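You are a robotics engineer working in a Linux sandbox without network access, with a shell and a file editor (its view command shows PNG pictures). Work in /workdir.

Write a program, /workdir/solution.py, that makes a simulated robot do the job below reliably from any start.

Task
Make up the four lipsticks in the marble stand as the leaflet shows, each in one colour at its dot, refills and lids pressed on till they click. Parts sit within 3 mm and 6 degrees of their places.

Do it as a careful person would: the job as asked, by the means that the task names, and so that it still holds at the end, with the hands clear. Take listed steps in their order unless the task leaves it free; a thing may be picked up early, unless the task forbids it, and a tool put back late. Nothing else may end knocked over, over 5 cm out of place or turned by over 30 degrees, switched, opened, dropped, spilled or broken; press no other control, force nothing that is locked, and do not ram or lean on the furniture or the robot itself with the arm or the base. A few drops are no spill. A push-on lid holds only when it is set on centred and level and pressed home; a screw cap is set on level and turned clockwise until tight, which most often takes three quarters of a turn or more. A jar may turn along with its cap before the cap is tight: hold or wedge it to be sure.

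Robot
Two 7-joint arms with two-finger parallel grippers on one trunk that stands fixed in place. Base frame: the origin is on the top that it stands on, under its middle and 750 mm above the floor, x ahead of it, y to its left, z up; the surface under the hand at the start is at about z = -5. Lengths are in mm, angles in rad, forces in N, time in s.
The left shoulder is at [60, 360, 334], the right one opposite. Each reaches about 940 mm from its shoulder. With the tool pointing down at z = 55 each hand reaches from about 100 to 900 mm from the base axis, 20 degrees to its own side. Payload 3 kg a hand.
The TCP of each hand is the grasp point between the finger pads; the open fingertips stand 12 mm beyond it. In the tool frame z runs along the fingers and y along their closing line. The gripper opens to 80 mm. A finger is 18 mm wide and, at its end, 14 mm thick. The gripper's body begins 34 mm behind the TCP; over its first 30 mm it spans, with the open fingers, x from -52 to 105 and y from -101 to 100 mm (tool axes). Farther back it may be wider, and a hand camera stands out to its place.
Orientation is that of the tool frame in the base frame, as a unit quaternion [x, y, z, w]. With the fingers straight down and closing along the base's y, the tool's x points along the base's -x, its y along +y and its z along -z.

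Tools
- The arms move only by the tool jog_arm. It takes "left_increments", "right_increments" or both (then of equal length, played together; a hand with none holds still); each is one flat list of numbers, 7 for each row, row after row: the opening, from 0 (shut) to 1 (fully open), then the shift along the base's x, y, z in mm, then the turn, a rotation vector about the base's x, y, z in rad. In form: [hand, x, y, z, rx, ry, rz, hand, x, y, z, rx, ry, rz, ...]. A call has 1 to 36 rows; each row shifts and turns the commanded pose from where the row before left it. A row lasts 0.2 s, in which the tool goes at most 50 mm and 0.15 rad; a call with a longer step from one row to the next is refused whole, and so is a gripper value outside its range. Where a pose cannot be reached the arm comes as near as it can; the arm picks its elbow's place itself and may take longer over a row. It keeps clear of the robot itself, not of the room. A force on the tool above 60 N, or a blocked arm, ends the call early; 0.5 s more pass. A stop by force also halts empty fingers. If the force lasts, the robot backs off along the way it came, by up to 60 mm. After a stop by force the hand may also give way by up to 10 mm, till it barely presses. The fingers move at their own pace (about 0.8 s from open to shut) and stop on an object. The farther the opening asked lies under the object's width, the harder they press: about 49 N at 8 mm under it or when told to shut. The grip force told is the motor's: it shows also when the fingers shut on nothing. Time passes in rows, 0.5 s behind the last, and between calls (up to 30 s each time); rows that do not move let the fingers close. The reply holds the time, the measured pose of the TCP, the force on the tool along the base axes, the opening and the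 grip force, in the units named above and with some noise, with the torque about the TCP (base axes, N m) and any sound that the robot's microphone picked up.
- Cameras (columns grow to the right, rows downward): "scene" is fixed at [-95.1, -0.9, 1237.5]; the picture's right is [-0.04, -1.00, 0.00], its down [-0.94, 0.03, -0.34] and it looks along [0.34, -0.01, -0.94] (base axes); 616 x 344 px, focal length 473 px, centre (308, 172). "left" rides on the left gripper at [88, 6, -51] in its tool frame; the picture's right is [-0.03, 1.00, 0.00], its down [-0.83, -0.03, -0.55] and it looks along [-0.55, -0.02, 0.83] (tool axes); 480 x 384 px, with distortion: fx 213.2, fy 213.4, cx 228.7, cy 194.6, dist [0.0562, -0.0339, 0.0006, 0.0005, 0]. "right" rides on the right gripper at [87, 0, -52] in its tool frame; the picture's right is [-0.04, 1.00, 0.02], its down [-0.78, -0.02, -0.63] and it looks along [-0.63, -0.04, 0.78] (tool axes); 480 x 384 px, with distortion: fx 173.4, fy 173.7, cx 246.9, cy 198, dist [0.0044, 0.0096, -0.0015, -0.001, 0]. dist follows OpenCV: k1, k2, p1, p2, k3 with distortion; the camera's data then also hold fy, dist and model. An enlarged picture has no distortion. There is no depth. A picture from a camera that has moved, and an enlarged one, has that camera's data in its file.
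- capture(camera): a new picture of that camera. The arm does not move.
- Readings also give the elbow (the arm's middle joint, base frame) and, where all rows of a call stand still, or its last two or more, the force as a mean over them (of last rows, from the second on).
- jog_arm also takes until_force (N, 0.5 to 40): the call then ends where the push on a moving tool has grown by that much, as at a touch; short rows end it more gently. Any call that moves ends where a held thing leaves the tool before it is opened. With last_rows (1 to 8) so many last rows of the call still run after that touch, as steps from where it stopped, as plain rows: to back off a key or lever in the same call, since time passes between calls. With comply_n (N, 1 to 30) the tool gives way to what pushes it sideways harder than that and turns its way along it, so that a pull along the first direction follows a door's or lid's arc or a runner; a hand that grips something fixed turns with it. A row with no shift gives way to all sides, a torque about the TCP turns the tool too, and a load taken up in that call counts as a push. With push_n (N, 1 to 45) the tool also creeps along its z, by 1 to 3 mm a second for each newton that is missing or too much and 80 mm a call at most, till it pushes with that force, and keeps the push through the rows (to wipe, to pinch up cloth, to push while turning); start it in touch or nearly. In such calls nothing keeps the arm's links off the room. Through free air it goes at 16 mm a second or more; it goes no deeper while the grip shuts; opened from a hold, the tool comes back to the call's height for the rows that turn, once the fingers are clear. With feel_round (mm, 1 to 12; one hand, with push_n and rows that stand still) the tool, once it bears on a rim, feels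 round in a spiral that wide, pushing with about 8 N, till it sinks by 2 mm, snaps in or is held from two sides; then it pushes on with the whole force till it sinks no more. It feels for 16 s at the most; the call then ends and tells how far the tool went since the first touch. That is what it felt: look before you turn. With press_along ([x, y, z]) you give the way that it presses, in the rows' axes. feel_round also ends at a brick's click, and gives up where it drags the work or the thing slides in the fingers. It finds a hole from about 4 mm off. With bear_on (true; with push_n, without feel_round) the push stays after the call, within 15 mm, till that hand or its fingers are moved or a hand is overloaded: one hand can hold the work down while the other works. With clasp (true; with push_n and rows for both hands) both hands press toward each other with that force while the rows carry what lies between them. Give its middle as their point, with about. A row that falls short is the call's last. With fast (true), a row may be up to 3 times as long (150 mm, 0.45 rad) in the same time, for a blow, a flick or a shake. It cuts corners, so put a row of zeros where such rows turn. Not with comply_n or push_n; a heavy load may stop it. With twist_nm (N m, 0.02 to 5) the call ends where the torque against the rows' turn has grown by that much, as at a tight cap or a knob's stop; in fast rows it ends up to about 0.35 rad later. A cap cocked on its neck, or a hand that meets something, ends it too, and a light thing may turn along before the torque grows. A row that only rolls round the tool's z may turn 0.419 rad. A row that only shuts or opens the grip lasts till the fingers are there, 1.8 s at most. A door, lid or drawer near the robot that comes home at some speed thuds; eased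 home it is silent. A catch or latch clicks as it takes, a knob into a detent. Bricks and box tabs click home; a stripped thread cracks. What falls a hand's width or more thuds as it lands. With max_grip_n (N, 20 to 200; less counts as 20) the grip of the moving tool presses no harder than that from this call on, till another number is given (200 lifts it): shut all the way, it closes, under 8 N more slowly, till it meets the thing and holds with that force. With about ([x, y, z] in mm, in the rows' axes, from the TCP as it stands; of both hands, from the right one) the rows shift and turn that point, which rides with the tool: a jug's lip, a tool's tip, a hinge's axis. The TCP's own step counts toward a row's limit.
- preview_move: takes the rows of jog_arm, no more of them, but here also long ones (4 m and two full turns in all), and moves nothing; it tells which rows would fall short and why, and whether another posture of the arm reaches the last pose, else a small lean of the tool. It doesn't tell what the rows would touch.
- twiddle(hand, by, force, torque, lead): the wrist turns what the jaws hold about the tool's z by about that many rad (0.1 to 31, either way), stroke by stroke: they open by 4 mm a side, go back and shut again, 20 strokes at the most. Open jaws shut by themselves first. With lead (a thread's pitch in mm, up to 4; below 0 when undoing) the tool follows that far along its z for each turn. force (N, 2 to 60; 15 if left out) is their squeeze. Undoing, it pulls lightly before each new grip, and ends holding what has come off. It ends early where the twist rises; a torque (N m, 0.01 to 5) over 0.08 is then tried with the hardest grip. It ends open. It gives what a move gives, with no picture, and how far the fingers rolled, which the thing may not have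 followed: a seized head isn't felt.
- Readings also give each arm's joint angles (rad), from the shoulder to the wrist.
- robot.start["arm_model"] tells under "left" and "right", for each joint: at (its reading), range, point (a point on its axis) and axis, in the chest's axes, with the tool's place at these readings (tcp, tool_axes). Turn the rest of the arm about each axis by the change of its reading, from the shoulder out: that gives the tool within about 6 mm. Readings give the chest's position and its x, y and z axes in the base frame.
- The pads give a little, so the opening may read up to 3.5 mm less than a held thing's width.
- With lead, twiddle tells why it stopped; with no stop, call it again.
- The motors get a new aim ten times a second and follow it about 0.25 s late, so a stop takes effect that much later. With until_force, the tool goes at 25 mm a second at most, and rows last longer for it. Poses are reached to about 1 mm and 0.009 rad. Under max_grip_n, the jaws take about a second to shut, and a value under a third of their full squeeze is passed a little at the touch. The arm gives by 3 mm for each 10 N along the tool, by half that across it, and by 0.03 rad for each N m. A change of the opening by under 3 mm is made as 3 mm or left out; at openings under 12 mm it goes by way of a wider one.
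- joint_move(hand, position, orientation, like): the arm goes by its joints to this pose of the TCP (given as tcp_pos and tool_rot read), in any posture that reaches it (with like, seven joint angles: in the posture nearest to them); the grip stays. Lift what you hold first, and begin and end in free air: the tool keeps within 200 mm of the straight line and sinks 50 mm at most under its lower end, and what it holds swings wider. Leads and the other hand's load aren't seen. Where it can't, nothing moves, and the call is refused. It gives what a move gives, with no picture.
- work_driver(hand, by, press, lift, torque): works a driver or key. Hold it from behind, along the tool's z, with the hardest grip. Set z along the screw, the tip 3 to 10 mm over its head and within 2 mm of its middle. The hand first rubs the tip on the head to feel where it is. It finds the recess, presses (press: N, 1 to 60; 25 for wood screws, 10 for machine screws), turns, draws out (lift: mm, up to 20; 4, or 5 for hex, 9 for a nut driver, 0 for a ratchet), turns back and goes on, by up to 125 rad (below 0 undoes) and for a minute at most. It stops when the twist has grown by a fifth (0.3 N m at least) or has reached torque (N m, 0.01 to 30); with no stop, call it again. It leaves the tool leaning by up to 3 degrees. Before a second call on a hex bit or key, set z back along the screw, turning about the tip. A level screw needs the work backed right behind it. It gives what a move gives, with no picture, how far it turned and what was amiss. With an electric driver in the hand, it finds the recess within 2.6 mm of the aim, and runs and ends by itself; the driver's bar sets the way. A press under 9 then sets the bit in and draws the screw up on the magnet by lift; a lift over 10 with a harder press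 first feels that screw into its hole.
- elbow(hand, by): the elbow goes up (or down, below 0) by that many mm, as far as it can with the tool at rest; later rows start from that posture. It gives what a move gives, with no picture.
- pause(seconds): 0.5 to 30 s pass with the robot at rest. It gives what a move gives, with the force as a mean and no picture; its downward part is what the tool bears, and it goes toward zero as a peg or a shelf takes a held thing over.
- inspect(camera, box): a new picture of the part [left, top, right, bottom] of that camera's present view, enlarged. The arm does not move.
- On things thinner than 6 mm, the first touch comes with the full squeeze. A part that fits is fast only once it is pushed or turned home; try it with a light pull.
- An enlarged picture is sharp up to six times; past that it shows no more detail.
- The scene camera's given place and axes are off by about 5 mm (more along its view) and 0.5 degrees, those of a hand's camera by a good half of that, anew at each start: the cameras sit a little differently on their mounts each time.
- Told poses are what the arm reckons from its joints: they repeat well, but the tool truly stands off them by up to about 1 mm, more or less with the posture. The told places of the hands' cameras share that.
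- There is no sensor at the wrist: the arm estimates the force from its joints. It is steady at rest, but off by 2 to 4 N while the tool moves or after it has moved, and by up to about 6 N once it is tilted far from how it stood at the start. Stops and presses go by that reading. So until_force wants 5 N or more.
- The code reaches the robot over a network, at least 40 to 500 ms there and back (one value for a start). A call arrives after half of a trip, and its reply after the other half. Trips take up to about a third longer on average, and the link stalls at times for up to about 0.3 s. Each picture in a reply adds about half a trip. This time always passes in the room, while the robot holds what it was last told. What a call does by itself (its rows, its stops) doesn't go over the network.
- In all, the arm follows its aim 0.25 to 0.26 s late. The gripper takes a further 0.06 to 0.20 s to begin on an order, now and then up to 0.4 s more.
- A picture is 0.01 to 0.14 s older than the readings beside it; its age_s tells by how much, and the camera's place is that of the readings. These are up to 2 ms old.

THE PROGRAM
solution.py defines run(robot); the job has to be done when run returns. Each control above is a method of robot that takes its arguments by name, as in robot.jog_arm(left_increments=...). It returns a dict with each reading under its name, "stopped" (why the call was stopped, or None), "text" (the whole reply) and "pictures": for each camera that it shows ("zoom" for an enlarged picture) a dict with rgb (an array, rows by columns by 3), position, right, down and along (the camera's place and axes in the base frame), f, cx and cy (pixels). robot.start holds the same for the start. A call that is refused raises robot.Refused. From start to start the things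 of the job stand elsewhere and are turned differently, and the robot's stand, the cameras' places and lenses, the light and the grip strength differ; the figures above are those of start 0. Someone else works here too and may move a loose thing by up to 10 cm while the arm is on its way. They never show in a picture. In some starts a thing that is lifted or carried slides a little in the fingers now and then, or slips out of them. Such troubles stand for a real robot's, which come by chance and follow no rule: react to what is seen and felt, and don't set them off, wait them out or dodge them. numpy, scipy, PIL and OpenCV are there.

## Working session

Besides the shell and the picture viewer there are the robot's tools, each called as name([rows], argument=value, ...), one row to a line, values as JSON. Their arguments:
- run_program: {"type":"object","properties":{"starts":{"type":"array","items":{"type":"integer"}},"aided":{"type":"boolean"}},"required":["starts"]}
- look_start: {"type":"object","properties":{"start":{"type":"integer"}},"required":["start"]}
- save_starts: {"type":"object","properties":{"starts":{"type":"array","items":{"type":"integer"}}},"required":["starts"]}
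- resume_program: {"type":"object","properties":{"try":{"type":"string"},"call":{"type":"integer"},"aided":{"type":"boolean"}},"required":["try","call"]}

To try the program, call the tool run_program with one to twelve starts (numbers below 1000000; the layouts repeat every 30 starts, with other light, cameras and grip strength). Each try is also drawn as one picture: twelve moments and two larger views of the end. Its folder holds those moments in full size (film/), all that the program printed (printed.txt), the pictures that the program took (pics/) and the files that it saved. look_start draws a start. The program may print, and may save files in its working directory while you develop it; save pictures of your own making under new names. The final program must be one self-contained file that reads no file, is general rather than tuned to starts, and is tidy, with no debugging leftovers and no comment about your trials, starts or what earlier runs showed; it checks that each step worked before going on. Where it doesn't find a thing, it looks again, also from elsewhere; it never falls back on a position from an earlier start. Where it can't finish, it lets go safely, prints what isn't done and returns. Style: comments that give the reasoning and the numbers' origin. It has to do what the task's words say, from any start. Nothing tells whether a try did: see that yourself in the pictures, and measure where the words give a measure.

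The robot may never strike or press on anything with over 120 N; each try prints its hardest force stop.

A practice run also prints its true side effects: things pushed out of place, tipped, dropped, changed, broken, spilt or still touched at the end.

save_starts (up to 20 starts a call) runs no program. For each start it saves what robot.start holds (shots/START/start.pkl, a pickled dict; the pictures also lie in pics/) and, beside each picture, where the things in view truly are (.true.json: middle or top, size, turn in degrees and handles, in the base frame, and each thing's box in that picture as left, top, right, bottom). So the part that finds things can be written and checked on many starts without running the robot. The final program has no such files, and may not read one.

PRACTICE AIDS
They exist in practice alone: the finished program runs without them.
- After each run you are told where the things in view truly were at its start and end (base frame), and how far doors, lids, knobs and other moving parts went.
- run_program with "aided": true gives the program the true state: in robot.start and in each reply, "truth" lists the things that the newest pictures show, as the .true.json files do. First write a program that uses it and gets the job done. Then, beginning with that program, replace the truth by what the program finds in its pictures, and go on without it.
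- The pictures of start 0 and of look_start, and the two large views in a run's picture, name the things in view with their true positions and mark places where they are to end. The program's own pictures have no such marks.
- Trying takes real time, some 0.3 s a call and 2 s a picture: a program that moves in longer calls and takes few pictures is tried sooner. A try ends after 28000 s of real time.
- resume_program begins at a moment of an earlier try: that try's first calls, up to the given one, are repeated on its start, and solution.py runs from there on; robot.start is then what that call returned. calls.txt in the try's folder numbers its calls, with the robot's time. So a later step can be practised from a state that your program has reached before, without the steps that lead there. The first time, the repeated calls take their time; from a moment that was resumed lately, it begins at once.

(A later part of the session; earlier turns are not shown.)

```bash
cd /workdir && cat dev/src/70_planning.py dev/src/75_grasps.py
```

```text
# ------------------------------------------------------ reaching and travelling

# The robot's own fixed parts: the head's foot, bracket and mast, and the arms' base plates.
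TRUNK = [Box.between((-55, -52, -20), (50, 52, 110)), Box.between((-60, -28, 90), (80, 28, 145)),
         Box.between((-100, -28, 140), (14, 28, 1000)),
         Box.between((-60, 258, -20), (162, 455, 0)), Box.between((-60, -455, -20), (162, -258, 0))]
TRAVEL_GAP = 12.0     # kept from everything in moves by the joints
LINK_GAP = 8.0        # always kept between the robot's parts, whose shapes are known only roughly
ARM_GAP = 28.0        # the robot's own check keeps about this much between the two arms' links
TRAVEL_FLOOR = 45.0   # with that gap, it clears an upright lid that was put down unseen


def least(distances, count):
    """For each of count poses, the smallest of all its distances."""
    return np.min([np.full(count, 200.0)] + [d.reshape(count, -1).min(axis=1) for d in distances if d.size], axis=0)


class Hand:
    """The shape of a gripper at some opening, with what it holds, at a row of poses."""

    def __init__(self, arm, places, axes, opening, load=None):
        self.places, self.axes = np.reshape(places, (-1, 3)), np.reshape(axes, (-1, 3, 3))
        self.fingers, self.body, self.loads = finger_boxes(opening), arm.body, [load] if load else []
        tips = np.vstack([finger_points(round(opening))] + [part.surface() for part in self.loads])
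        # The body's shape is known less well than the fingers', so it gets 3 mm more room.
        self.extra = np.repeat([0.0, 3.0], [len(tips), len(arm.body_points)])
        self.points = np.vstack([tips, arm.body_points]) @ self.axes.transpose(0, 2, 1) + self.places[:, None]

    def gap(self, boxes, points=np.zeros((0, 3)), radii=0.0):
        """Per pose, the free room between the hand and some boxes and points (or balls)."""
        local = (points - self.places[:, None]) @ self.axes
        return least([box.distance(self.points) - self.extra for box in boxes if box.distance(self.places).min() < 220]
                     + [solid.distance(local) - radii for solid in self.fingers + self.loads]
                     + [box.distance(local) - radii - 3.0 for box in self.body], len(self.places))

    def gap_to(self, other):
        """The same, to another hand at one pose."""
        pose = Pose(other.places[0], other.axes[0])
        boxes = [box.carried(pose) for box in other.fingers + other.body]
        return self.gap(boxes, np.vstack([box.edges() for box in boxes]))

    def lowest(self):
        return (self.points[..., 2] - self.extra).min(axis=1)


@functools.lru_cache(maxsize=None)
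def finger_points(opening):
    return np.vstack([box.edges(4) for box in finger_boxes(opening)])


def downward(place, yaw):
    """The tool pointing down, its camera looking toward that yaw."""
    return Pose(place, frame(-UP, -heading(yaw)))


def backed(pose, distance):
    return pose.shifted(-distance * pose.R[:, 2])


class Mover:
    """Finds postures and ways for the arms that keep clear of the room and of each other."""

    def __init__(self, arms, room):
        self.arms, self.room = arms, room
        self.chance = np.random.default_rng(0)

    def partner(self, arm):
        return next(other for other in self.arms if other is not arm)

    def fixtures(self):
        return TRUNK + self.room.blocks() + ([self.room.wall()] if self.room.leaflet else [])

    def room_gap(self, hand, but=()):
        points = np.vstack([box.edges() for box in self.fixtures()] + [part.surface() for part in self.room.parts(but)])
        near = np.linalg.norm(points - hand.places[:, None], axis=-1).min(axis=0) < 170
        return hand.gap(self.fixtures(), points[near])

    def robot_gap(self, arm, joints, opening, load=None, partner_joints=None):
        """Per posture, the room left to the robot's other parts, and between the links and the room."""
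        partner = self.partner(arm)
        places, axes, balls = arm.kinematics.forward(joints)
        place, axis, (others,) = partner.kinematics.forward(partner.joints if partner_joints is None else partner_joints)
        hand, other = Hand(arm, places, axes, opening, load), Hand(partner, place, axis, partner.opening)
        radii, wide = BALL_RADII + LINK_GAP, BALL_RADII + ARM_GAP
        gaps = [hand.gap_to(other), hand.gap([], others, wide), hand.gap([], balls[:, :7], radii[:7]),
                np.linalg.norm(balls[:, :, None] - others, axis=-1) - wide[:, None] - BALL_RADII,
                np.linalg.norm(balls[:, 11:, None] - balls[:, None, :5], axis=-1) - radii[11:, None] - BALL_RADII[:5],
                balls[:, 6:, 2] - radii[6:] - self.room.table - TRAVEL_FLOOR]
        gaps += [box.distance(balls[:, 6:]) - radii[6:] for box in self.fixtures()]
        gaps += [box.carried(Pose(place[0], axis[0])).distance(balls) - wide for box in partner.body]
        return least(gaps, len(places))

    def reach(self, arm, poses, opening, partner_joints=None, limit=np.inf):
        """The best posture for the first pose from which straight moves lead to the others, and its cost."""
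        postures = [arm.kinematics.postures(pose) for pose in poses]
        if not all(map(len, postures)):
            return None, np.inf
        first = postures[0]
        chain = [later[np.argmin(np.linalg.norm(first[:, None] - later, axis=-1), axis=1)] for later in postures]
        jump = np.max([np.abs(later - first).max(axis=1) for later in chain], axis=0)
        costs = (np.max([arm.kinematics.strain(later) for later in chain], axis=0) + 10 * ramp(jump, 0.4, 0.9)
                 + 0.05 * np.abs(first - arm.joints).sum(axis=1))
        for k in np.argsort(costs)[:60:3]:
            if costs[k] > min(limit, 9.0):
                break
            if self.robot_gap(arm, np.array([later[k] for later in chain]), opening, None, partner_joints).min() > 2:
                return first[k], costs[k]
        return None, np.inf

    def is_clear(self, arm, way, tight):
        """Whether the arm can pass through a list of postures. It may have little room at those in tight."""
        def gaps_at(joints):
            hand = Hand(arm, *arm.kinematics.forward(joints)[:2], arm.opening, arm.load)
            # Until the leaflet has been found, the hands keep above its greatest height.
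            floor = self.room.table + (TRAVEL_FLOOR if self.room.leaflet else 320)
            gaps = [self.room_gap(hand), self.robot_gap(arm, joints, arm.opening, arm.load) + LINK_GAP / 2, hand.lowest() - floor]
            if self.partner(arm).load:
                gaps.append(hand.gap([], self.partner(arm).held.surface()))
            return np.min(gaps, axis=0), hand.points

        for start, end in zip(way, way[1:]):
            gaps, points = gaps_at(np.vstack([tight, np.linspace(start, end, int(np.abs(end - start).max() / 0.06) + 3)]))
            # Next to a tight posture, the gap need only grow with the distance from it.
            needed = [gaps[k] - 1.5 + 0.04 * np.linalg.norm(points - points[k], axis=-1).max(axis=1) for k in range(len(tight))]
            if np.any(gaps < np.minimum(TRAVEL_GAP, np.min(needed, axis=0))):
                return False
        return True

    def raised(self, arm, joints, lift):
        places, axes, _ = arm.kinematics.forward(joints)
        postures = arm.kinematics.postures(Pose(places[0] + lift * UP, axes[0]))
        return min(postures, key=lambda posture: np.linalg.norm(posture - joints), default=joints)

    def find_way(self, arm, goal):
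        """Straight or over the things if that is clear; else ways grow from both ends until two meet."""
        ends = [arm.joints, goal]
        if self.is_clear(arm, ends, ends):
            return ends
        for lift in (50, 130):
            above = [self.raised(arm, joints, lift) for joints in ends]
            for detour in (above[1:], above[:1], above):
                if self.is_clear(arm, [arm.joints, *detour, goal], ends):
                    return [arm.joints, *detour, goal]
        trees = [[[joints]] for joints in ends]
        for attempt in range(600):
            side = attempt % 2
            aim = self.chance.dirichlet((1, 1, 1)) @ [*ends, self.parked(arm)] + self.chance.normal(0, 0.3 + attempt / 600, 7)
            aim = np.clip(aim, arm.kinematics.low + 0.1, arm.kinematics.high - 0.1)
            way = min(trees[side], key=lambda way: np.linalg.norm(way[-1] - aim))
            way = [*way, way[-1] + (aim - way[-1]) * min(1, 0.6 / np.linalg.norm(aim - way[-1]))]
            if self.is_clear(arm, way[-2:], ends):
                trees[side].append(way)
                rest = min(trees[1 - side], key=lambda rest: np.linalg.norm(rest[-1] - way[-1]))
                if self.is_clear(arm, [way[-1], rest[-1]], ends):
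                    return rest + way[::-1] if side else way + rest[::-1]
        raise Setback(f"the {arm.hand} arm finds no clear way")

    def travel(self, arm, goal):
        way = self.find_way(arm, goal)
        for start, end in zip(way, way[1:]):
            # joint_move keeps the tool near a straight line, so a wide arc is given to it in pieces.
            places = arm.kinematics.forward(np.linspace(start, end, 9))[0]
            bulge = np.linalg.norm(places - np.linspace(places[0], places[-1], 9), axis=1).max()
            for joints in np.linspace(start, end, int(np.sqrt(bulge / 35)) + 2)[1:]:
                if np.abs(joints - arm.joints).max() > 0.004:
                    arm.take_posture(joints)

    @staticmethod
    @functools.lru_cache(maxsize=None)
    def parked(arm):
        """High up before its own shoulder: out of the scene camera's view of the table and of the other arm's way."""
        postures = arm.kinematics.postures(downward([400, 0.9 * arm.kinematics.shoulder[1], 620], 0))
        return postures[np.argmin(arm.kinematics.strain(postures))]

    def park(self, *arms):
        for arm in arms:
            if np.abs(arm.joints - self.parked(arm)).max() > 0.1:
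                self.travel(arm, self.parked(arm))

    def choose(self, options, but=(), limit=np.inf):
        """The cheapest option that hand and arm have room for, or None.

        Sets its posture, for the first of its poses, and the widest of its openings that fits.
        """
        best, best_cost = None, limit
        rests = {arm: self.parked(self.partner(arm)) for arm in self.arms}
        for option in sorted(options, key=lambda option: option.cost):
            if option.cost + 0.3 > best_cost:
                break
            places, axes = [pose.p for pose in option.poses], [pose.R for pose in option.poses]
            rooms = []
            for play in option.plays:
                hand = Hand(option.arm, places, axes, option.width + 2 * play)
                gap = self.room_gap(hand, but).min() if hand.lowest().min() > self.room.table + 1 else -1
                rooms.append((gap >= 1, min(gap, play) + 0.2 * play, min(gap, play), play))
                if gap >= play - 1 or gap < -8:
                    break
            fits, _, gap, play = max(rooms)
            cost = option.cost + 5 * ramp(gap, 5, 0) ** 2
            if not fits or cost > best_cost:
                continue
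            option.opening = option.width + 2 * play
            option.posture, effort = self.reach(option.arm, option.poses, option.opening, rests[option.arm], best_cost - cost)
            cost += effort
            if cost < best_cost and option.sequel:
                cost += option.sequel()
            if cost < best_cost:
                best, best_cost = option, cost
        if best:
            best.cost = best_cost
        return best

    def go(self, option):
        self.park(self.partner(option.arm))
        self.travel(option.arm, option.posture)


@dataclasses.dataclass
class Option:
    """One way of doing something with a hand: the poses it passes in straight moves, and its price."""

    arm: Arm
    poses: list
    cost: float = 0.0
    width: float = 0.0          # of what is between the fingers
    plays: tuple = (20.0,)      # room beside it on either side, the most wanted first
    sequel: object = None       # a function that prices what has to follow
    grip: tuple = None
    opening: float = None
    posture: np.ndarray = None


# ------------------------------------------------------ ways to hold and place

HOVER = 60.0       # a look is taken from this far before a grip
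TIP_GAP = 2.5      # between the fingertips and what a part lies on
YAWS = np.radians(np.arange(0, 360, 15))
PLAYS = (7.0, 4.5, 3.0, 2.0)
LEANS = np.radians([0, 12, -12, 24, -24])

GENTLE = 20.0      # N; the lightest grip, used wherever a pad may touch a bullet

# The span is what the open fingers have to pass, with one of the plays on either side.
Grip = collections.namedtuple("Grip", "pose span cost squeeze plays", defaults=[200, PLAYS])


def top_grip_height(part):
    """Where the TCP is on a part held from its top: the fingertips stay 5 mm clear of what it goes into."""
    sleeve_foot = (SEATS["lid"] - SEATS["refill"]) * part.scale
    return {"case": part.length - 2, "refill": sleeve_foot + 5 + FINGERTIP, "lid": part.length - 6}[part.kind]


def top_grip(part, roll):
    return part.pose @ downward(UP * top_grip_height(part), roll)


def held_by_top(load):
    """Held so that it can be put in: foot first, with the fingertips well back from the foot."""
    return load.axis[2] < -0.85 and load.pose.local(np.zeros(3))[2] > top_grip_height(load) - (4, 4, 9)[KINDS.index(load.kind)]


def is_before(arm, grip):
    return arm.pose.near(backed(grip, HOVER), 20, 0.2)


def fingers_fit(pose, opening, solids):
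    """A quick test, before the whole hand is tried."""
    return all(solid.distance(pose.world(finger_points(round(opening)))).min() > 0.8 for solid in solids)


def hidden_share(arm, pose, points, screens):
    eye = (pose @ arm.camera.mount).p
    return np.any([screen.hides(eye, points) for screen in screens if screen.distance(points).min() < 100]
                  + [np.zeros(len(points), bool)], axis=0).mean()


def standing_grips(part):
    upright = part.axis[2] > 0
    place = part.pose.world(UP * (top_grip_height(part) if upright else 1.0))
    for yaw, lean in itertools.product(YAWS, LEANS):
        axes = frame(-part.axis if upright else part.axis, heading(yaw)) @ turn([0, lean, 0])
        yield Grip(Pose(place + 6 * abs(lean) * UP, axes), 2 * part.radius, 6 * abs(lean))


def lowered(part, place, axes, span):
    """The pose with the place between the pads and the fingertips off what the part lies on, if there is one."""
    lowest = (finger_points(round(span + 10)) @ axes[2]).min() + place[2]
    depth = max((part.middle[2] - part.radius + TIP_GAP - lowest) / -axes[2, 2], 0)
    return [Pose(place - depth * axes[:, 2], axes)] if depth < FINGERTIP - 2.5 else []


def crosswise_grips(part):
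    """Across a lying part's foot, or, if need be askew, across its middle."""
    down = frame(part.axis, -UP)[:, 0]
    # At the foot, the pads leave a refill's sleeve and 25 mm of the others free for the second hand.
    free_from = (SEATS["lid"] - SEATS["refill"]) * part.scale if part.kind == "refill" else part.length - 25
    twists = [(roll, 0) for roll in (0, 7, -7, 13, -13)] + [(0, skew) for skew in (15, -15, 30, -30, 42, -42)]
    for side, lean, (roll, skew) in itertools.product((-1, 1), LEANS, np.radians(twists)):
        axes = turn(part.axis * roll + down * skew) @ frame(down, side * part.axis) @ turn([0, lean, 0])
        at_foot = min(free_from - PAD_HALF - 2.5 - 8 * abs(lean), 8.0)
        for height in [0.48 * part.length] + ([] if skew else [at_foot]):
            span = 2 * (part.radius_at(height + 4) + PAD_HALF * np.sin(abs(skew))) / np.cos(skew)
            cost = 4 * abs(lean) + 10 * abs(roll) + 6 * abs(skew) + 0.3 * (side > 0) + 3 * (height != at_foot)
            for pose in lowered(part, part.pose.world(UP * height), axes, span):
                yield Grip(pose, span, cost, GENTLE if skew else 200)


def lengthwise_grips(part):
    """Where no finger fits beside a lying part, it is taken by its ends."""
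    down = frame(part.axis, -UP)[:, 0]
    for skew, aside in itertools.product(np.radians(np.arange(-20, 21, 4)), np.arange(-6, 6.1, 1.5)):
        along = turn(down * skew) @ part.axis
        across = np.cross(along, down)
        middle = part.middle + aside * across
        # How far each pad reaches onto its end of the part.
        overlap = min(PAD_HALF + 0.6 * part.radius_at(z) - abs((part.pose.world(z * UP) - middle) @ across)
                      for z in (0, part.length))
        span = np.ptp(part.surface() @ along)
        for side, lean in itertools.product((-1, 1), LEANS if overlap > 2.5 else ()):
            for pose in lowered(part, middle, frame(down, side * across) @ turn([0, lean, 0]), span):
                yield Grip(pose, span, 10 + 4 * (abs(lean) + abs(skew) + ramp(overlap, 8, 2) ** 2), GENTLE, PLAYS[:2])


class Planner:
    """Chooses grips, handovers and places."""

    def __init__(self, mover):
        self.mover, self.room = mover, mover.room
        self.spurned = []   # poses at which something went wrong; others are preferred from then on

    def grudge(self, pose):
        return 2.5 * sum(pose.near(bad, 15, 0.6) for bad in self.spurned)

    def view(self, place, heights, arms=None, yaws=YAWS):
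        """A pose from which a hand's camera sees the place in the middle of its picture."""
        options = []
        for arm, (rank, height), yaw in itertools.product(arms or self.mover.arms, enumerate(heights), yaws):
            lens = arm.camera.mount.p
            # 30 degrees off the vertical, the parts show their sides and their gold does not glare.
            back = (height - lens[2]) * np.tan(np.radians(30)) - lens[0]
            options.append(Option(arm, [downward(place + height * UP - back * heading(yaw), yaw)], 0.7 * rank,
                                  plays=(arm.opening / 2,)))
        return self.mover.choose(options)

    def grasp(self, part):
        """Poses: for the look, the grip, and lifted."""
        screens, sequels = self.room.blocks() + self.room.parts([part.key]), {}
        neighbours = [solid for solid in screens if solid.distance(part.middle) < 70]

        def sequel(arm, grip):
            load = as_load(part, grip.pose)
            name = (arm, round(grip.span), *np.round(load.axis, 1), round(load.pose.local(np.zeros(3))[2] / 3))
            if name not in sequels:
                if held_by_top(load):
                    insertion = self.insertion(arm, load)
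                    sequels[name] = min(0.5 * insertion.cost, 5) if insertion else 6
                else:
                    sequels[name] = 0 if self.handover_rolls(arm, load, grip.span) else 4
            return sequels[name] + 4 * hidden_share(arm, backed(grip.pose, HOVER), part.surface()[18::3], screens)

        best = None
        for family in [standing_grips] if abs(part.axis[2]) > 0.75 else [crosswise_grips, lengthwise_grips]:
            if not best or best.cost > 14:
                best = self.mover.choose([
                    Option(arm, [backed(grip.pose, HOVER), *(grip.pose.shifted(lift * UP) for lift in (0, 20, 75))],
                           grip.cost + self.grudge(grip.pose) - is_before(arm, grip.pose), grip.span, grip.plays,
                           functools.partial(sequel, arm, grip), grip)
                    for grip in family(part) if fingers_fit(grip.pose, grip.span + 2 * grip.plays[-1], neighbours)
                    for arm in self.mover.arms],
                    [part.key], best.cost if best else np.inf) or best
        return best

    def nudge(self, part):
        """Poses from above, behind a hemmed-in lying part, and on to where the shut fingers have pushed it."""
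        solids, surface, options = self.mover.fixtures() + self.room.parts([part.key]), part.surface(), []
        level = part.middle + (FINGERTIP + TIP_GAP - part.radius) * UP

        def gap(shift):
            return min(solid.distance(surface + shift).min() for solid in solids)

        for yaw, length in itertools.product(np.radians(np.arange(0, 360, 5)), (25, 50, 85, 120)):
            way = heading(yaw)
            if min(gap(step * way) for step in np.arange(length, 0, -12)) < min(gap(0), 2) - 1.5:
                continue
            for aside, quarter in itertools.product((0, 3, -3, 6, -6), range(4)):
                depth = (surface - part.middle) @ way
                start = downward(level + (depth.min() - (PAD_HALF, 15.5)[quarter % 2] - 4) * way + aside * np.cross(UP, way),
                                 yaw + quarter * np.pi / 2)
                poses = [backed(start, HOVER), *(start.shifted(step * way) for step in np.linspace(0, length + 4, 5))]
                if all(fingers_fit(pose, 3, solids) for pose in poses[1::2]):
                    cost = 8 * ramp(gap(length * way), 30, -2) + length / 100 + 0.2 * abs(aside) + self.grudge(start)
                    options += [Option(arm, poses, cost - is_before(arm, start), plays=(1.5,)) for arm in self.mover.arms]
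        return self.mover.choose(options, [part.key]) if abs(part.axis[2]) < 0.3 else None

    def handover_rolls(self, giver, load, width):
        """The other hand's grips on the top of the load, in the giver's frame, that leave room between the hands."""
        grips = [top_grip(load.at(Pose(load.pose.p, frame(load.axis, [0, 1, 0]))), roll) for roll in YAWS[::2]]
        poses = [backed(grip, back) for grip in grips for back in (0, HOVER / 2, HOVER)]
        places, axes = [pose.p for pose in poses], [pose.R for pose in poses]
        gaps = least([Hand(self.mover.partner(giver), places, axes, 2 * (load.radius + play)).gap_to(
            Hand(giver, np.zeros(3), np.eye(3), width + 2 * play)) for play in (0, PLAYS[0])], len(grips))
        return [grip for grip, gap in zip(grips, gaps) if gap > 3.5] if abs(load.axis[1]) < 0.15 else []

    def handover(self, giver):
        """Postures for the giver and, a little before its grip, the taker; or None."""
        taker, load = self.mover.partner(giver), giver.load
        grips = self.handover_rolls(giver, load, giver.opening)
        side = np.sign(taker.kinematics.shoulder[1])
        # The tool is to point down as far as the part's direction lets it; a coaxial one may roll freely.
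        in_hand = [Pose(load.middle, frame(load.axis, down))
                   for down in ([UP] if abs(load.axis[2]) < 0.97 else ROUND[::9])]

        def strain(arm, pose):
            return arm.kinematics.strain(arm.kinematics.postures(pose)).min(initial=20)

        meetings = []
        # Low is preferred: a part that slips then does not roll far.
        for hold, x, y, z, yaw, rise in itertools.product(in_hand, (300, 380, 460), (-70, 70), (150, 220, 320),
                                                          (-0.5, 0, 0.5), (0.0, 0.45, 0.8)):
            toward = np.cos(rise) * heading(side * np.pi / 2 + yaw) + np.sin(rise) * UP
            pose = Pose([x, y, self.room.table + z], frame(toward, -UP)) @ hold.inverse()
            cost = strain(giver, pose) + z / 150 + np.linalg.norm(pose.p - giver.pose.p) / 1000
            if cost < 7:
                meetings += [(cost + strain(taker, backed(pose @ grip, HOVER / 2)), pose, pose @ grip) for grip in grips]
        for cost, give, take in sorted(meetings, key=lambda meeting: meeting[0])[:400]:
            paths = {giver: [give, backed(give, 40)], taker: [backed(take, HOVER), take]}
            hands = [Hand(arm, [pose.p for pose in path], [pose.R for pose in path], 40) for arm, path in paths.items()]
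            if any(min(self.mover.room_gap(hand).min(), hand.lowest().min() - self.room.table - TRAVEL_FLOOR) < 20
                   for hand in hands):
                continue
            giving = self.mover.reach(giver, paths[giver], giver.opening, self.mover.parked(taker), 5)[0]
            taking = None if giving is None else self.mover.reach(taker, paths[taker], 40, giving, 5)[0]
            if taking is not None:
                return giving, taking
        return None

    def mouth(self, part):
        """How far over its seat a part's foot is when it first meets the hole, the case or the bullet."""
        kind = KINDS.index(part.kind)
        below = self.room.stand.seat(KINDS[kind - 1], part.colour)
        top = below.pose.p[2] + below.length if kind else self.room.stand.pose.p[2]
        return top - self.room.stand.seat(*part.key).pose.p[2]

    def insertion(self, arm, load):
        """Poses: for the look from over the seat, half way, and home."""
        seat, others = self.room.stand.seat(*load.key), self.room.parts([load.key])
        tallest = max([self.room.table + TRAVEL_FLOOR + 5] + [part.pose.p[2] + part.length for part in self.room.seated_parts()])
        # From 22 mm up, the part does not hide the mouth from the camera.
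        lift = max(self.mouth(load) + 22, tallest + 10 - seat.pose.p[2])
        marks = seat.pose.world(self.mouth(load) * UP / 2 + 15 * ROUND[::6])
        screens = [part for part in others if part.colour != load.colour]
        options = []
        for yaw in YAWS:
            home = setting_down(load, seat.pose.p, UP, downward(seat.pose.p, yaw).R)
            above = home.shifted(lift * UP)
            options.append(Option(arm, [above, home.shifted(20 * UP), home],
                                  2 * hidden_share(arm, above, marks, screens) + self.grudge(home), 2 * load.radius, (5.0, 3.0)))
        return self.mover.choose(options, but=[load.key])

    def free_place(self, arm):
        """Poses over and at a place on the table with room all round the held part."""
        load, room = arm.load, self.room
        spots = np.array(list(itertools.product(range(180, 520, 20), range(-320, 321, 20), [room.table + 10])))
        free = np.min([solid.distance(spots) for solid in self.mover.fixtures() + room.parts()], axis=0)
        free = np.minimum(free, room.leaflet.box.distance(spots) - 45)
        costs = 6 * ramp(free, 75, 35) + np.linalg.norm(spots - arm.pose.p, axis=1) / 300 + 2 * ramp(spots[:, 0], 300, 150)
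        options = []
        for k, yaw in itertools.product([k for k in np.argsort(costs)[:60:3] if free[k] > 35], YAWS[::2]):
            axes = downward(spots[k], yaw).R
            axis = axes @ load.axis
            axis = np.sign(axis[2]) * UP if abs(axis[2]) > 0.75 else unit(axis * [1, 1, 0])
            middle = [*spots[k, :2], room.table + (load.length / 2 if axis[2] else load.radius)]
            pose = setting_down(load, middle - axis * load.length / 2, axis, axes)
            pose = pose.shifted(UP * max(room.table + 1.5 - Hand(arm, pose.p, pose.R, arm.opening + 12).lowest()[0], 0))
            options.append(Option(arm, [pose.shifted(75 * UP), pose], costs[k], arm.opening, (6.0,)))
        return self.mover.choose(options)


def setting_down(load, foot, axis, axes):
    """The tool pose, turned as little as may be from the axes, that gives a held part that foot and axis."""
    axes = swing(axes @ load.axis, axis) @ axes
    return Pose(foot - axes @ load.pose.p, axes)
```

```bash
cd /workdir && cat dev/src/80_eyes.py dev/src/90_job.py
```

```text
# ------------------------------------------------------------------- looking

WORK_AREA = np.array([(-60.0, -600.0), (720.0, 600.0)])   # all of the table that the arms can work on
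TABLE_TINT = (0.97, 1.0, 1.04)                            # the grey table, next to the marble's white
TIP_REACH = FINGERTIP + 0.4                               # the TCP over a surface when a touch stops it


def spread(low, high, z, step):
    return np.array(list(itertools.product(np.arange(low[0], high[0], step), np.arange(low[1], high[1], step), [z])))


def marble(stand):
    return stand.pose.world(spread((-100, -28), (100, 28), 0, 4) * stand.scale)


class Eyes:
    """Keeps the room's model true to what the cameras see."""

    def __init__(self, link, planner):
        self.planner, self.mover, self.room = planner, planner.mover, planner.room
        self.scene = Camera(link, "scene")

    def overview(self, camera):
        return camera.tiles(spread(*WORK_AREA, self.room.table, 40), 0.85)

    def top_view(self, pictures, middle=None, radius=0.0):
        if middle is None:
            return TopView(pictures, *WORK_AREA, self.room.table + 10, 0.8)
        return TopView(pictures, middle[:2] - radius, middle[:2] + radius, self.room.table + 10, 0.6 if radius < 150 else 0.8)

    def go_and_see(self, place, heights, arms=None, yaws=YAWS):
        """Bring a hand's camera over a place. Returns that arm, or None if none gets there."""
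        option = self.planner.view(place, heights, arms, yaws)
        if option:
            self.mover.go(option)
        return option and option.arm

    def note_blocks(self, view):
        room = self.room
        room.stand = room.stand or find_stand(view, room)
        room.leaflet = room.leaflet or find_leaflet(view, room)
        if room.stand and room.leaflet:
            room.rack = find_rack(view, room) or room.rack

    def note_stand(self, seen):
        """It may have been moved, but not up or down."""
        self.room.stand = seen.at(Pose([*seen.pose.p[:2], self.room.stand.pose.p[2]], frame(UP, seen.pose.R[:, 0])))

    def note_parts(self, view):
        """Parts that are wholly in the view replace what was known of them and of their places."""
        noted = []
        for key, (part, _) in find_parts(view, self.room).items():
            columns, rows = np.int32(np.clip(view.project(part.surface()), 0, view.size - 1)).T
            if np.mean(view.valid[rows, columns] & view.shows(part.surface())) > 0.9 and key not in self.room.seated:
                self.room.loose = {other.key: other for other in self.room.loose.values() if part.distance(other.middle) > 4}
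                self.room.loose[key] = part
                noted.append(key)
        return noted

    def get_to_know(self):
        """Find everything, and measure the cameras, the set's scale and the table's height."""
        room, middle = self.room, spread((150, -300), (450, 300), self.room.table, 10)
        room.stand = room.leaflet = room.rack = None
        self.mover.park(*self.mover.arms)
        tiles = self.overview(self.scene)
        self.scene.balance(tiles, middle, TABLE_TINT)
        view = self.top_view(tiles)
        self.note_blocks(view)
        for arm in self.mover.arms:
            if not (room.stand and room.leaflet and room.rack) and self.go_and_see(np.array([400.0, 0, 0]), [400], [arm], [0]):
                pictures = self.overview(arm.camera)
                arm.camera.balance(pictures, middle, TABLE_TINT)
                self.note_blocks(self.top_view(pictures))
        if not (room.stand and room.leaflet):
            raise Setback("the stand or the leaflet is not to be seen")
        self.note_parts(view)
        self.calibrate_hands()

        self.mover.park(*self.mover.arms)
        picture = self.scene.look_at(ball(room.stand.middle, 160))
        seen = find_stand(self.top_view([picture], room.stand.middle, 200), room)
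        if seen:
            self.scene.balance(tiles + [picture], marble(seen))
            self.scene.correction = scene_correction(picture.pose, seen, room.stand)
            for tile in tiles:
                tile.pose = tile.pose @ self.scene.correction
            view = self.top_view(tiles)
            room.leaflet, room.loose = find_leaflet(view, room) or room.leaflet, {}
            self.note_blocks(view)
            self.note_parts(view)

    def calibrate_hands(self):
        """Each hand looks at the stand from high up, then from lower down and turned either way."""
        room, views = self.room, []
        for arm in self.mover.arms:
            facing = np.arctan2(*(room.stand.middle - arm.kinematics.shoulder)[1::-1])
            for heights, turns in (((230, 190), (0, -0.4, 0.4)), ((115, 160), (1.3, 1.0, 1.6)), ((115, 160), (-1.3, -1.0, -1.6))):
                if self.go_and_see(room.stand.middle, heights, [arm], facing + np.array(turns)):
                    picture, seen = self.sight_stand(arm)
                    views.append((arm.hand, picture, seen))
                    room.stand = seen
        corrections, stand, worst = calibrate(views, room.stand, self.touch_stand(self.mover.arms[-1]))
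        if worst > 2.5 or len(views) < 5:
            raise Setback("the hands' views of the stand do not agree")
        room.stand, room.table = stand, stand.pose.p[2] - Stand.SIZE[2] * stand.scale
        for arm in self.mover.arms:
            arm.camera.correction = corrections[arm.hand]

    def sight_stand(self, arm):
        for radius in (130, 300):
            middle = self.room.stand.middle
            picture = arm.camera.look_at(middle + (self.room.stand.box.edges() - middle) * radius / 115,
                                         middle + (radius - 80) * ROUND)
            if not self.room.seated:
                arm.camera.balance([picture], marble(self.room.stand))
            seen = find_stand(self.top_view([picture], middle, radius + 15), self.room)
            if seen:
                return picture, fit(seen, picture, (5, 5, 5, 0.005, 0.005, 0.03), 2.0, self.room.seated_parts())[0]
        raise Lost("the stand is not where it was")

    def touch_stand(self, arm):
        """The height of the stand's top, by a light touch of the shut fingers between its dots."""
        spot = self.room.stand.pose.world([0, -8, TIP_REACH])
        option = self.mover.choose([Option(arm, [downward(spot + lift * UP, yaw) for lift in (70, 8)], plays=(5.0,))
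                                    for yaw in YAWS])
        if not option:
            raise Setback("there is no room to touch the stand")
        arm.set_opening(0)
        self.mover.go(option)
        arm.line(Pose(spot + 20 * UP, option.poses[0].R))
        left = arm.feel_to(Pose(spot - 18 * UP, option.poses[0].R), 2.0)
        top = arm.pose.p[2] - TIP_REACH
        arm.line(option.poses[0])
        arm.set_opening(FULL_OPENING / 2)
        if left < 1.5:
            raise Setback("the fingers did not meet the stand")
        return top

    def survey(self):
        """With the arms out of the way, all things anew from the scene camera."""
        self.mover.park(*self.mover.arms)
        view = self.top_view(self.overview(self.scene))
        seen = find_stand(view, self.room)
        if seen and not seen.pose.near(self.room.stand.pose, 8, 0.02):
            self.note_stand(seen)
        self.note_blocks(view)
        self.note_parts(view)

    def missing(self):
        there = self.room.seated | set(self.room.loose) | {arm.load.key for arm in self.mover.arms if arm.load}
        return set(itertools.product(KINDS, range(4))) - there

    def look_round(self, place):
        place = np.array([*place[:2], self.room.table])
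        arm = self.go_and_see(place, (210, 280))
        if arm:
            self.note_parts(self.top_view(arm.camera.tiles(place + 150 * ROUND, 1.0), place, 210))

    def search(self, wanted):
        """The hands look over the table, first under the scene camera, to which a case there is only a glare."""
        spots = [(170, 120), (170, -120), (400, 0), (400, 250), (400, -250), (260, 420), (260, -400),
                 (20, 150), (20, -150), (580, 400), (580, -330)]
        for spot in sorted(spots, key=lambda spot: np.linalg.norm(spot - self.scene.pose.p[:2] - [150, 0])):
            if wanted & self.missing():
                self.look_round(spot)

    def look_closely(self, arm, key):
        """The part before the hand, to a fraction of a millimetre, and its neighbours."""
        room, expected = self.room, self.room.loose[key]
        picture = arm.camera.look_at(ball(expected.middle, 55))
        if room.rack and room.rack.box.distance(expected.middle) < 45:
            rack, support = fit(room.rack, picture, (2, 2, 0, 0, 0, 0.01), 4.0, room.parts() + [room.stand.box])
            room.rack = rack if support > 0.5 else room.rack
        if room.leaflet.box.distance(expected.middle) < 45:
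            leaflet, support = fit(room.leaflet, picture, (0, 2, 0, 0, 0, 0.005), 4.0, room.parts() + room.blocks()[:-1],
                                   room.leaflet.pose.R)
            room.leaflet = leaflet if support > 0.6 else room.leaflet
        del room.loose[key]
        known = key in self.note_parts(self.top_view([picture], expected.middle, 110))
        if known or all(other.distance(expected.middle) > 4 for other in room.loose.values()):
            part, support = fit(room.loose.get(key, expected), picture, (3, 3, 0.4, 0.02, 0.02, 0.1), 2.0 if known else 5.0,
                                room.blocks() + room.parts([key]))
            if support > (0.3 if known else 0.6):
                room.loose[key] = part
                return
        room.loose.pop(key, None)
        self.look_round(expected.middle)
        raise Setback(f"the {expected} is not where it was")

    def see_load(self, holder, picture):
        """How the part really sits in the fingers; it may have slid or swung between the pads."""
        expected, axes = holder.held, holder.pose.R
        screens = [box.carried(holder.pose) for box in holder.blinds()]
        best, best_support = fit(expected, picture, (0.7, 0.7, 1.0, 0.01, 0.02, 0.01), 2.0, screens, axes)
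        # One picture tells distance poorly, so a slide has to explain it clearly better than none.
        for slide in [np.zeros(3), *(7 * ROUND[::6, [0, 2, 1]])]:
            if best_support > 0.85:
                break
            part, support = fit(expected.at(expected.pose.shifted(axes @ slide)), picture,
                                (5, 1.5, 5, 0.02, 0.2, 0.02), 4.0, screens, axes)
            if support > best_support + 0.12:
                best, best_support = part, support
        if best_support < 0.45:
            raise Setback(f"the {expected} is not to be made out in the {holder.hand} hand")
        holder.load = best.at(holder.pose.inverse() @ best.pose)

    def see_stand(self, arm, picture, screens):
        stand, support = fit(self.room.stand, picture, (4, 4, 1, 0.002, 0.002, 0.03), 5.0, screens)
        if support < 0.5:
            self.note_stand(self.sight_stand(arm)[1])
            raise Setback("the stand has been moved")
        self.note_stand(stand)
        return stand

    def see_seat(self, arm):
        """Where the held part's foot has to go. Part and seat are in one picture, so the camera's errors cancel."""
        room, (kind, colour) = self.room, arm.load.key
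        hole = room.stand.seat("case", colour).middle
        picture = arm.camera.look_at(ball(hole, 48), ball(arm.held.middle, arm.load.length / 2 + 8))
        self.see_load(arm, picture)
        stand = self.see_stand(arm, picture, room.parts() + [arm.held])
        foot = stand.seat(kind, colour).pose.p
        if kind == "case":
            return foot
        # The case has nearly a millimetre of play in its hole.
        expected = stand.seat(KINDS[KINDS.index(kind) - 1], colour)
        below, support = fit(expected, picture, (1, 1, 0, 0, 0, 0), 3.0, [stand.box, arm.held] + room.parts([expected.key]))
        if support < 0.3:
            raise Setback(f"the {expected} is not to be seen in its place")
        return foot + below.pose.p - expected.pose.p

    def sits_home(self, arm, key):
        room = self.room
        seat = room.stand.seat(*key)
        picture = arm.camera.look_at(ball(room.stand.seat("case", key[1]).middle, 48), ball(seat.middle, 36))
        stand = self.see_stand(arm, picture, room.parts() + [seat])
        seat = stand.seat(*key)
        part, support = fit(seat, picture, (1, 1, 5, 0.02, 0.02, 0), 4.0, [stand.box] + room.parts([key]))
        return support > 0.4 and part.pose.near(seat.pose, 2.5, 0.08)


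# ------------------------------------------------------------------- the job

HARDEST_PRESS = 50.0   # N; a click takes up to 42, and the robot stops by itself at 60
MOST_SETBACKS = 9      # for one part


class Job:
    def __init__(self, robot):
        self.link, self.room = Link(robot), Room()
        self.arms = [Arm(self.link, hand) for hand in HANDS]
        self.mover = Mover(self.arms, self.room)
        self.planner = Planner(self.mover)
        self.eyes = Eyes(self.link, self.planner)
        self.setbacks = collections.Counter()
        self.stale = False   # whether the whole table wants a new look

    def approach(self, key, plan):
        """Bring a hand before a loose part, and plan anew after a close look at it."""
        for looks in range(4):
            option = plan(self.room.loose[key])
            if not option:
                raise Blocked(f"there is no room for a hand at the {self.room.loose[key]}")
            option.arm.let_go(max(option.opening, 26))   # so that the fingers do not hide the part
            if looks and is_before(option.arm, option.poses[1]):
                break
            self.mover.go(option)
            if looks < 3:
                self.planner.spurned.append(option.poses[1])
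                self.eyes.look_closely(option.arm, key)
                self.planner.spurned.pop()
        option.arm.let_go(option.opening)
        option.arm.line(backed(option.poses[1], 42))
        return option

    def nudge(self, key):
        """Push a part, slowly and with no more than a touch, to where there is more room round it."""
        option = self.approach(key, self.planner.nudge)
        part, arm, (_, start, *_, end) = self.room.loose[key], option.arm, option.poses
        self.planner.spurned.append(start)
        if arm.feel_to(start, 5.0) < 3:
            arm.feel_to(end, 3.0)
            self.room.loose[key] = part.at(part.pose.shifted((arm.pose.p - start.p) * [1, 1, 0]))
        arm.line(backed(arm.pose, HOVER), 10.0)

    def pick(self, key):
        option = self.approach(key, self.planner.grasp)
        part, arm, (hover, grip, clear, lifted) = self.room.loose[key], option.arm, option.poses
        if arm.feel_to(grip, 5.0) < 3:
            arm.close_on(part, option.grip.span, option.grip.squeeze)
        if not arm.load:
            self.planner.spurned.append(grip)
            arm.let_go(option.opening)
            arm.line(hover)
            raise Setback(f"the {arm.hand} hand did not get hold of the {part}")
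        del self.room.loose[key]
        for goal, step in ((clear, 5.0), (lifted, 15.0)):
            arm.line(goal, step)
        arm.check_hold()

    def put_down(self, arm):
        """Set the held part on a free piece of the table, from where it can be taken in a better grip."""
        option = self.planner.free_place(arm)
        if not option:
            raise Setback(f"there is no free place for the {arm.load}")
        above, down = option.poses
        self.mover.go(option)
        arm.line(down.shifted(20 * UP))
        arm.feel_to(down.shifted(-4 * UP), 2.5)
        self.room.loose[arm.load.key] = arm.held
        arm.let_go(option.opening)
        arm.line(above)

    def hand_over(self, giver):
        """A part that was taken by its foot goes to the other hand, which takes it by its top."""
        taker = self.mover.partner(giver)
        postures = self.planner.handover(giver)
        if not postures:
            return self.put_down(giver)
        width = 2 * giver.load.radius
        self.mover.park(taker)
        taker.let_go(width + 2 * PLAYS[0])
        for arm, posture in zip((giver, taker), postures):
            self.mover.travel(arm, posture)
            giver.check_hold()
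        hover = taker.pose
        self.eyes.see_load(giver, taker.camera.look_at(ball(giver.held.middle, 42)))
        part = giver.held
        grip = Pose(part.pose.world(UP * top_grip_height(part)), frame(-part.axis, hover.R[:, 0]))
        gap = Hand(taker, grip.p, grip.R, taker.opening).gap_to(Hand(giver, giver.pose.p, giver.pose.R, giver.opening))[0]
        if gap < 2 or not hover.near(backed(grip, HOVER), 25, 0.25):
            raise Setback(f"the {part} has shifted in the {giver.hand} hand")
        taker.line(backed(grip, 42))
        if taker.feel_to(grip, 5.0) < 3:
            taker.close_on(part, width)
        if not taker.load:
            taker.let_go(width + 2 * PLAYS[0])
            taker.line(backed(grip, HOVER))
            raise Setback(f"the {taker.hand} hand did not get hold of the {part}")
        giver.let_go(width + 2 * PLAYS[1])
        giver.line(backed(giver.pose, 40))
        taker.check_hold()

    def press(self, arm, heard, unloaded):
        """Push down, 2 mm and so about 5 N more each time, until it clicks; then take the push off."""
        def clicked():
            return any("snap" in sound or "click" in sound for sound in self.link.sounds[heard:])

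        aim = arm.pose.p[2]
        for _ in range(14):
            if clicked() or arm.force[2] - unloaded > HARDEST_PRESS - 3:
                break
            arm.jog(-2 * UP, np.zeros(3), 2, rest=2)
            aim -= 2
        if aim < arm.pose.p[2]:
            arm.jog((arm.pose.p[2] - aim) * UP, np.zeros(3), 3)
        return clicked()

    def insert(self, arm):
        part, option = arm.load, self.planner.insertion(arm, arm.load)
        if not option:
            return self.put_down(arm)
        above, _, planned = option.poses
        self.mover.go(option)
        self.planner.spurned.append(planned)
        foot = self.eyes.see_seat(arm)
        home = setting_down(arm.load, foot, UP, planned.R)
        if not (held_by_top(arm.load) and home.near(planned, 5, 0.06)):
            self.planner.spurned.pop()
            raise Setback(f"the {part} has shifted in the {arm.hand} hand")
        mouth = self.planner.mouth(part)
        arm.line(home.shifted((mouth + 10) * UP))
        arm.line(home.shifted((mouth + 3) * UP), 4.0, rest=2)
        arm.check_hold()
        heard, unloaded = len(self.link.sounds), arm.force[2]
        arm.feel_to(home.shifted(-4 * UP), 2.5)
        # Holes, cases and sleeves are all over 14 mm deep; the clicks lie in the last few.
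        gone_in = arm.pose.p[2] - home.p[2] < (3 if part.kind == "case" else 9)
        if not gone_in or (part.kind != "case" and not self.press(arm, heard, unloaded)):
            arm.line(Pose([*arm.pose.p[:2], above.p[2]], arm.pose.R), 8.0)
            raise Setback(f"the {part} did not " + ("click" if gone_in else "go in"))
        arm.let_go(option.opening)
        self.planner.spurned.pop()
        self.room.seated.add(part.key)
        arm.line(arm.pose.shifted(HOVER * UP), 12.0)
        if not self.eyes.sits_home(arm, part.key):
            self.room.seated.remove(part.key)
            raise Setback(f"the {part} does not sit in its place")

    def next_part(self, keys):
        """Lying parts next to the stand go first, before tall ones in it are in the hand's way."""
        def rank(key):
            part = self.room.loose[key]
            option = self.planner.grasp(part)
            return (not option, self.setbacks[key] // 3, bool(option) and option.grip.squeeze < 200,
                    abs(part.axis[2]) > 0.75, self.room.stand.box.distance(part.middle))
        return min(keys, key=rank)

    def bring_home(self, key):
        """From wherever the part is: take it, turn it over or shift it as needed, and put it in."""
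        for _ in range(8):
            holder = next((arm for arm in self.arms if arm.load), None)
            if not holder:
                try:
                    self.pick(key)
                except Blocked:
                    self.make_room(key)
            elif holder.load.key != key or self.setbacks[key] % 4 == 3:
                self.setbacks[key] += holder.load.key == key   # a grip that keeps failing is given up once
                self.put_down(holder)
            elif held_by_top(holder.load):
                self.insert(holder)
            else:
                self.hand_over(holder)
            if key in self.room.seated:
                return
        raise Setback("no grip leads on")

    def make_room(self, key):
        part = self.room.loose[key]
        neighbours = [other for other in self.room.loose.values()
                      if other is not part and other.distance(part.surface()).min() < 30 and self.planner.grasp(other)]
        if neighbours:
            self.pick(min(neighbours, key=lambda other: other.distance(part.middle)).key)
        else:
            self.nudge(key)

    def find_all(self):
        """Every part has to be known, if only so that no hand runs into it."""
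        wanted = {key for key in self.eyes.missing() if self.setbacks[key] < MOST_SETBACKS}
        if self.stale:
            self.eyes.survey()
            self.stale = False
        self.eyes.search(wanted)
        for key in wanted & self.eyes.missing():
            self.setbacks[key] += MOST_SETBACKS // 3
            self.stale = True

    def recover(self, setback):
        """Note what the hands still hold, and lift them clear."""
        print(f"Setback: {setback}.")
        for arm in self.arms:
            if arm.load and arm.opening < THINNEST:
                arm.let_go(FULL_OPENING / 2)
            if arm.pose.p[2] < self.room.table + 110:
                arm.line(Pose([*arm.pose.p[:2], self.room.table + 120], arm.pose.R))
        self.stale |= isinstance(setback, (Lost, Blocked)) or bool(self.eyes.missing())

    def do_step(self, kind):
        """One step of the leaflet: all four parts of a kind."""
        earlier = KINDS[:KINDS.index(kind)]
        while True:
            keys = [(kind, colour) for colour in range(4)
                    if (kind, colour) not in self.room.seated and self.setbacks[kind, colour] < MOST_SETBACKS
                    and all((below, colour) in self.room.seated for below in earlier)]
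            if not keys:
                return
            key = next((arm.load.key for arm in self.arms if arm.load and arm.load.key in keys), None)
            try:
                if self.stale or not key:
                    self.find_all()
                if key or set(keys) & set(self.room.loose):
                    key = key or self.next_part([k for k in keys if k in self.room.loose])
                    self.bring_home(key)
            except Setback as setback:
                self.setbacks[key or keys[0]] += 1
                self.recover(setback)

    def prepare(self):
        for _ in range(3):
            try:
                for arm in self.arms:
                    arm.line(Pose([*arm.pose.p[:2], 400], arm.pose.R), 40.0)
                self.eyes.get_to_know()
                return True
            except Setback as setback:
                print(f"Setback: {setback}.")
        return False

    def finish(self):
        """Leave nothing in the hands, take them clear, and tell what is not done."""
        for arm in self.arms:
            try:
                if arm.load:
                    self.put_down(arm)
                self.mover.park(arm)
            except Setback as setback:
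                self.recover(setback)
        undone = [f"{COLOURS[colour]} {kind}" for kind in KINDS for colour in range(4) if (kind, colour) not in self.room.seated]
        print("Not in place: " + ", ".join(undone) + "." if undone else "All four lipsticks are made up.")


def run(robot):
    job = Job(robot)
    if job.prepare():
        for kind in KINDS:
            job.do_step(kind)
    job.finish()
```

```bash
cd /workdir && cat dev/dbg.py dev/lg.sh dev/build.sh; dev/lg.sh 017_start18 395 440 200
```

```text
# ---- development logging (not part of the final program)
import pickle, time, traceback
_LOG = open('log.txt', 'w', buffering=1); _PICS = []; _J = {}; _N = [0]
np.set_printoptions(precision=1, suppress=True, linewidth=200)
def _log(*a): print(*a, file=_LOG)
_call = Link.call
def _c(self, control, **k):
    _N[0] += 1
    try: r = _call(self, control, **k)
    except Setback as e: _log('   #%d REFUSED' % _N[0], e); raise
    h = k.get('hand') or next((x[:-11] for x in k if x.endswith('_increments')), None)
    if h:
        extra = [l[:150] for l in r['text'].splitlines() if l.startswith('heard') or 'reach' in l or 'short' in l]
        dq = ' dq %.2f' % np.abs(np.array(r[h + '_joint angles']) - k['like']).max() if 'like' in k else ''
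        _log('   #%d %.0fs %s %s' % (_N[0], r['clock'], control[:3], h[0]), np.array(r[h + '_tcp_pos']), 'F', np.array(r[h + '_force']), 'o', r[h + '_opening'], dq, (r['stopped'] or '')[:70], *extra)
    return r
Link.call = _c
_take = Camera.take
def _t(self, *a, **k):
    p = _take(self, *a, **k); p.fits = []; p.number = len(_PICS); p.cam = self.name; p.call = _N[0]
    room = _J['job'].room; p.room = pickle.dumps(_plain(room)); _PICS.append(p); return p
Camera.take = _t
def _plain(o):
    if isinstance(o, (Pose, Box, Part, Stand, Rack, Leaflet, Room, Picture)):
        return {'__c': type(o).__name__, **{k: _plain(np.uint8(np.clip(v, 0, 255)) if k == 'rgb' else v) for k, v in vars(o).items()}}
    if isinstance(o, (list, tuple)): return type(o)(_plain(v) for v in o)
    if isinstance(o, dict): return {k: _plain(v) for k, v in o.items()}
    return o
_fit = fit
def fit(thing, picture, slack, reach=4.0, screens=(), axes=np.eye(3)):
    r = _fit(thing, picture, slack, reach, screens, axes)
    if hasattr(picture, 'fits'):
        picture.fits.append((r[0], list(screens), thing))
        _log('  fit pic%d' % picture.number, thing if isinstance(thing, Part) else type(thing).__name__, 'sup %.2f' % r[1], 'd', (r[0].middle - thing.middle) @ axes, 'rot', np.degrees(turn_between(thing.pose.R, r[0].pose.R)) @ axes)
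    return r
def _wrap(cls, name):
    f = getattr(cls, name)
    def g(self, *a, **k):
        t = time.process_time(); show = lambda v: v.hand if isinstance(v, Arm) else str(v)[:60] if isinstance(v, (Part, tuple, Setback, np.ndarray, set)) else ''
        if cls is not Planner: _log(name.upper() if cls is Job else ' ' + name, *map(show, a))
        r = f(self, *a, **k)
        if cls is Planner: _log('  plan', name, *map(show, a), '->', 'none' if r is None else '%s cost %.1f w %.1f o %.1f z %s x %s' % (r.arm.hand, r.cost, r.width, r.opening, r.poses[0].R[:, 2], r.poses[0].R[:, 0]) if isinstance(r, Option) else 'ok', '%.1fs' % (time.process_time() - t))
        if name == 'note_parts': _log('    ', '; '.join('%s %s %s' % (p, p.middle.round().astype(int), p.axis) for p in map(self.room.loose.get, r) if p))
        return r
    setattr(cls, name, g)
for _n in 'nudge pick put_down hand_over insert recover make_room press'.split(): _wrap(Job, _n)
for _n in 'note_parts survey look_round look_closely see_seat sits_home touch_stand'.split(): _wrap(Eyes, _n)
for _n in 'nudge grasp handover free_place view'.split(): _wrap(Planner, _n)
_init = Job.__init__
def _i(self, robot): _J['job'] = self; _init(self, robot)
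Job.__init__ = _i
_run = run
def run(robot):
    try: _run(robot)
    except Exception: _log(traceback.format_exc()); raise
    finally: pickle.dump(_plain(_PICS), open('looks.pkl', 'wb'))
#!/bin/sh
# lg.sh run from to
sed -n "$2,$3p" /workdir/runs/$1/log.txt | grep -v -E ' joi .*dq 0.[01]. *$' | grep -v 'plan grasp' | sed 's/stopped in row/STOP/;s/([a-z]* hand): the force on the tool changed by as mu[ch]*//;s/  */ /g' | cut -c1-${4:-150}
#!/bin/sh
cd /workdir && cat dev/src/*.py > dev/lib.py && cat dev/lib.py $@ > solution.py && python3 -c "import ast;ast.parse(open('solution.py').read())"
 #269 443s jog r [342.4 -56. 50.2] F [-2.4 -1.4 4.9] o 16.8 
 #270 445s jog r [343.1 -55.8 50.2] F [-1.6 -1.6 10.4] o 16.8 
 #271 446s jog r [342.9 -55.4 50.1] F [-2.3 -3.3 14.8] o 16.8 
 #272 448s jog r [343. -55.3 49.9] F [-2.2 -5.3 20.8] o 16.8 
 #273 449s jog r [343.1 -55.1 49.7] F [-2.9 -5.8 23.6] o 16.8 
 #274 450s jog r [343.1 -55.2 48.9] F [-3.1 -4.2 26.1] o 16.8 heard: snap
 #275 452s jog r [342.7 -56.1 48.8] F [ 0.1 -1.4 3.8] o 16.8 
 #276 453s jog r [342.4 -56.5 48.4] F [-0.5 -0.7 0.1] o 26.7 
 #277 455s jog r [342.1 -56.8 108.4] F [-1.5 0.2 -1.8] o 26.7 
 sits_home right ('refill', 3)
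 fit pic45 Stand sup 0.87 d [0.1 0. 0.2] rot [ 0. -0. 0.]
 fit pic45 purple refill sup 0.77 d [ 0.1 -0.3 -1. ] rot [ 0.1 -0. 0. ]
PICK ('refill', 0)
 #279 457s jog r [342.1 -56.7 108.1] F [-1.6 0.4 -1.9] o 68.8 
 look_closely right ('refill', 0)
 fit pic46 Rack sup 0.70 d [-0.6 0. 0. ] rot [ 0. 0. -0.1]
 fit pic46 Leaflet sup 1.00 d [-0. 0.9 0. ] rot [ 0. 0. -0.1]
 note_parts 
 red refill [512 -29 0] [-0.4 -0.9 0. ]
 fit pic46 red refill sup 0.90 d [ 0. -0.1 -0. ] rot [-0.1 0.1 -0.1]
 #282 461s jog r [510.7 -28.1 48.3] F [-0.8 -0.1 0.2] o 68.8 
 #283 463s jog r [510.9 -28.2 15. ] F [-1.8 0.1 0.2] o 68.8 STOP 9 
 #284 465s jog r [510.5 -30. 66.2] F [-1.4 -0.9 0.1] o 68.8 
RECOVER the right hand did not get hold of the red refill
 #285 466s jog r [510.4 -29.5 110.7] F [-0.7 1.2 -1.5] o 68.8 
PICK ('refill', 0)
 look_closely right ('refill', 0)
 fit pic47 Rack sup 0.72 d [ 0.2 -0. 0. ] rot [ 0. 0. -0.]
 fit pic47 Leaflet sup 1.00 d [0. 0.2 0. ] rot [ 0. 0. -0.]
 note_parts 
 red refill [513 -29 0] [-0.4 -0.9 0. ]
 fit pic47 red refill sup 0.91 d [ 0. -0.1 -0. ] rot [-0.1 0.1 -0. ]
 #288 469s jog r [510.9 -28.7 47.1] F [-0.4 0.2 -0.4] o 68.8 
 #289 472s jog r [511.1 -28.5 16.1] F [-3.4 0.1 -0.4] o 68.8 STOP 9 
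 #290 473s jog r [511. -29.3 66.2] F [ 0. -0.2 -0.8] o 68.8 
RECOVER the right hand did not get hold of the red refill
 #291 474s jog r [510.8 -29.2 110.9] F [-0.7 -1. -1.3] o 68.8 
```

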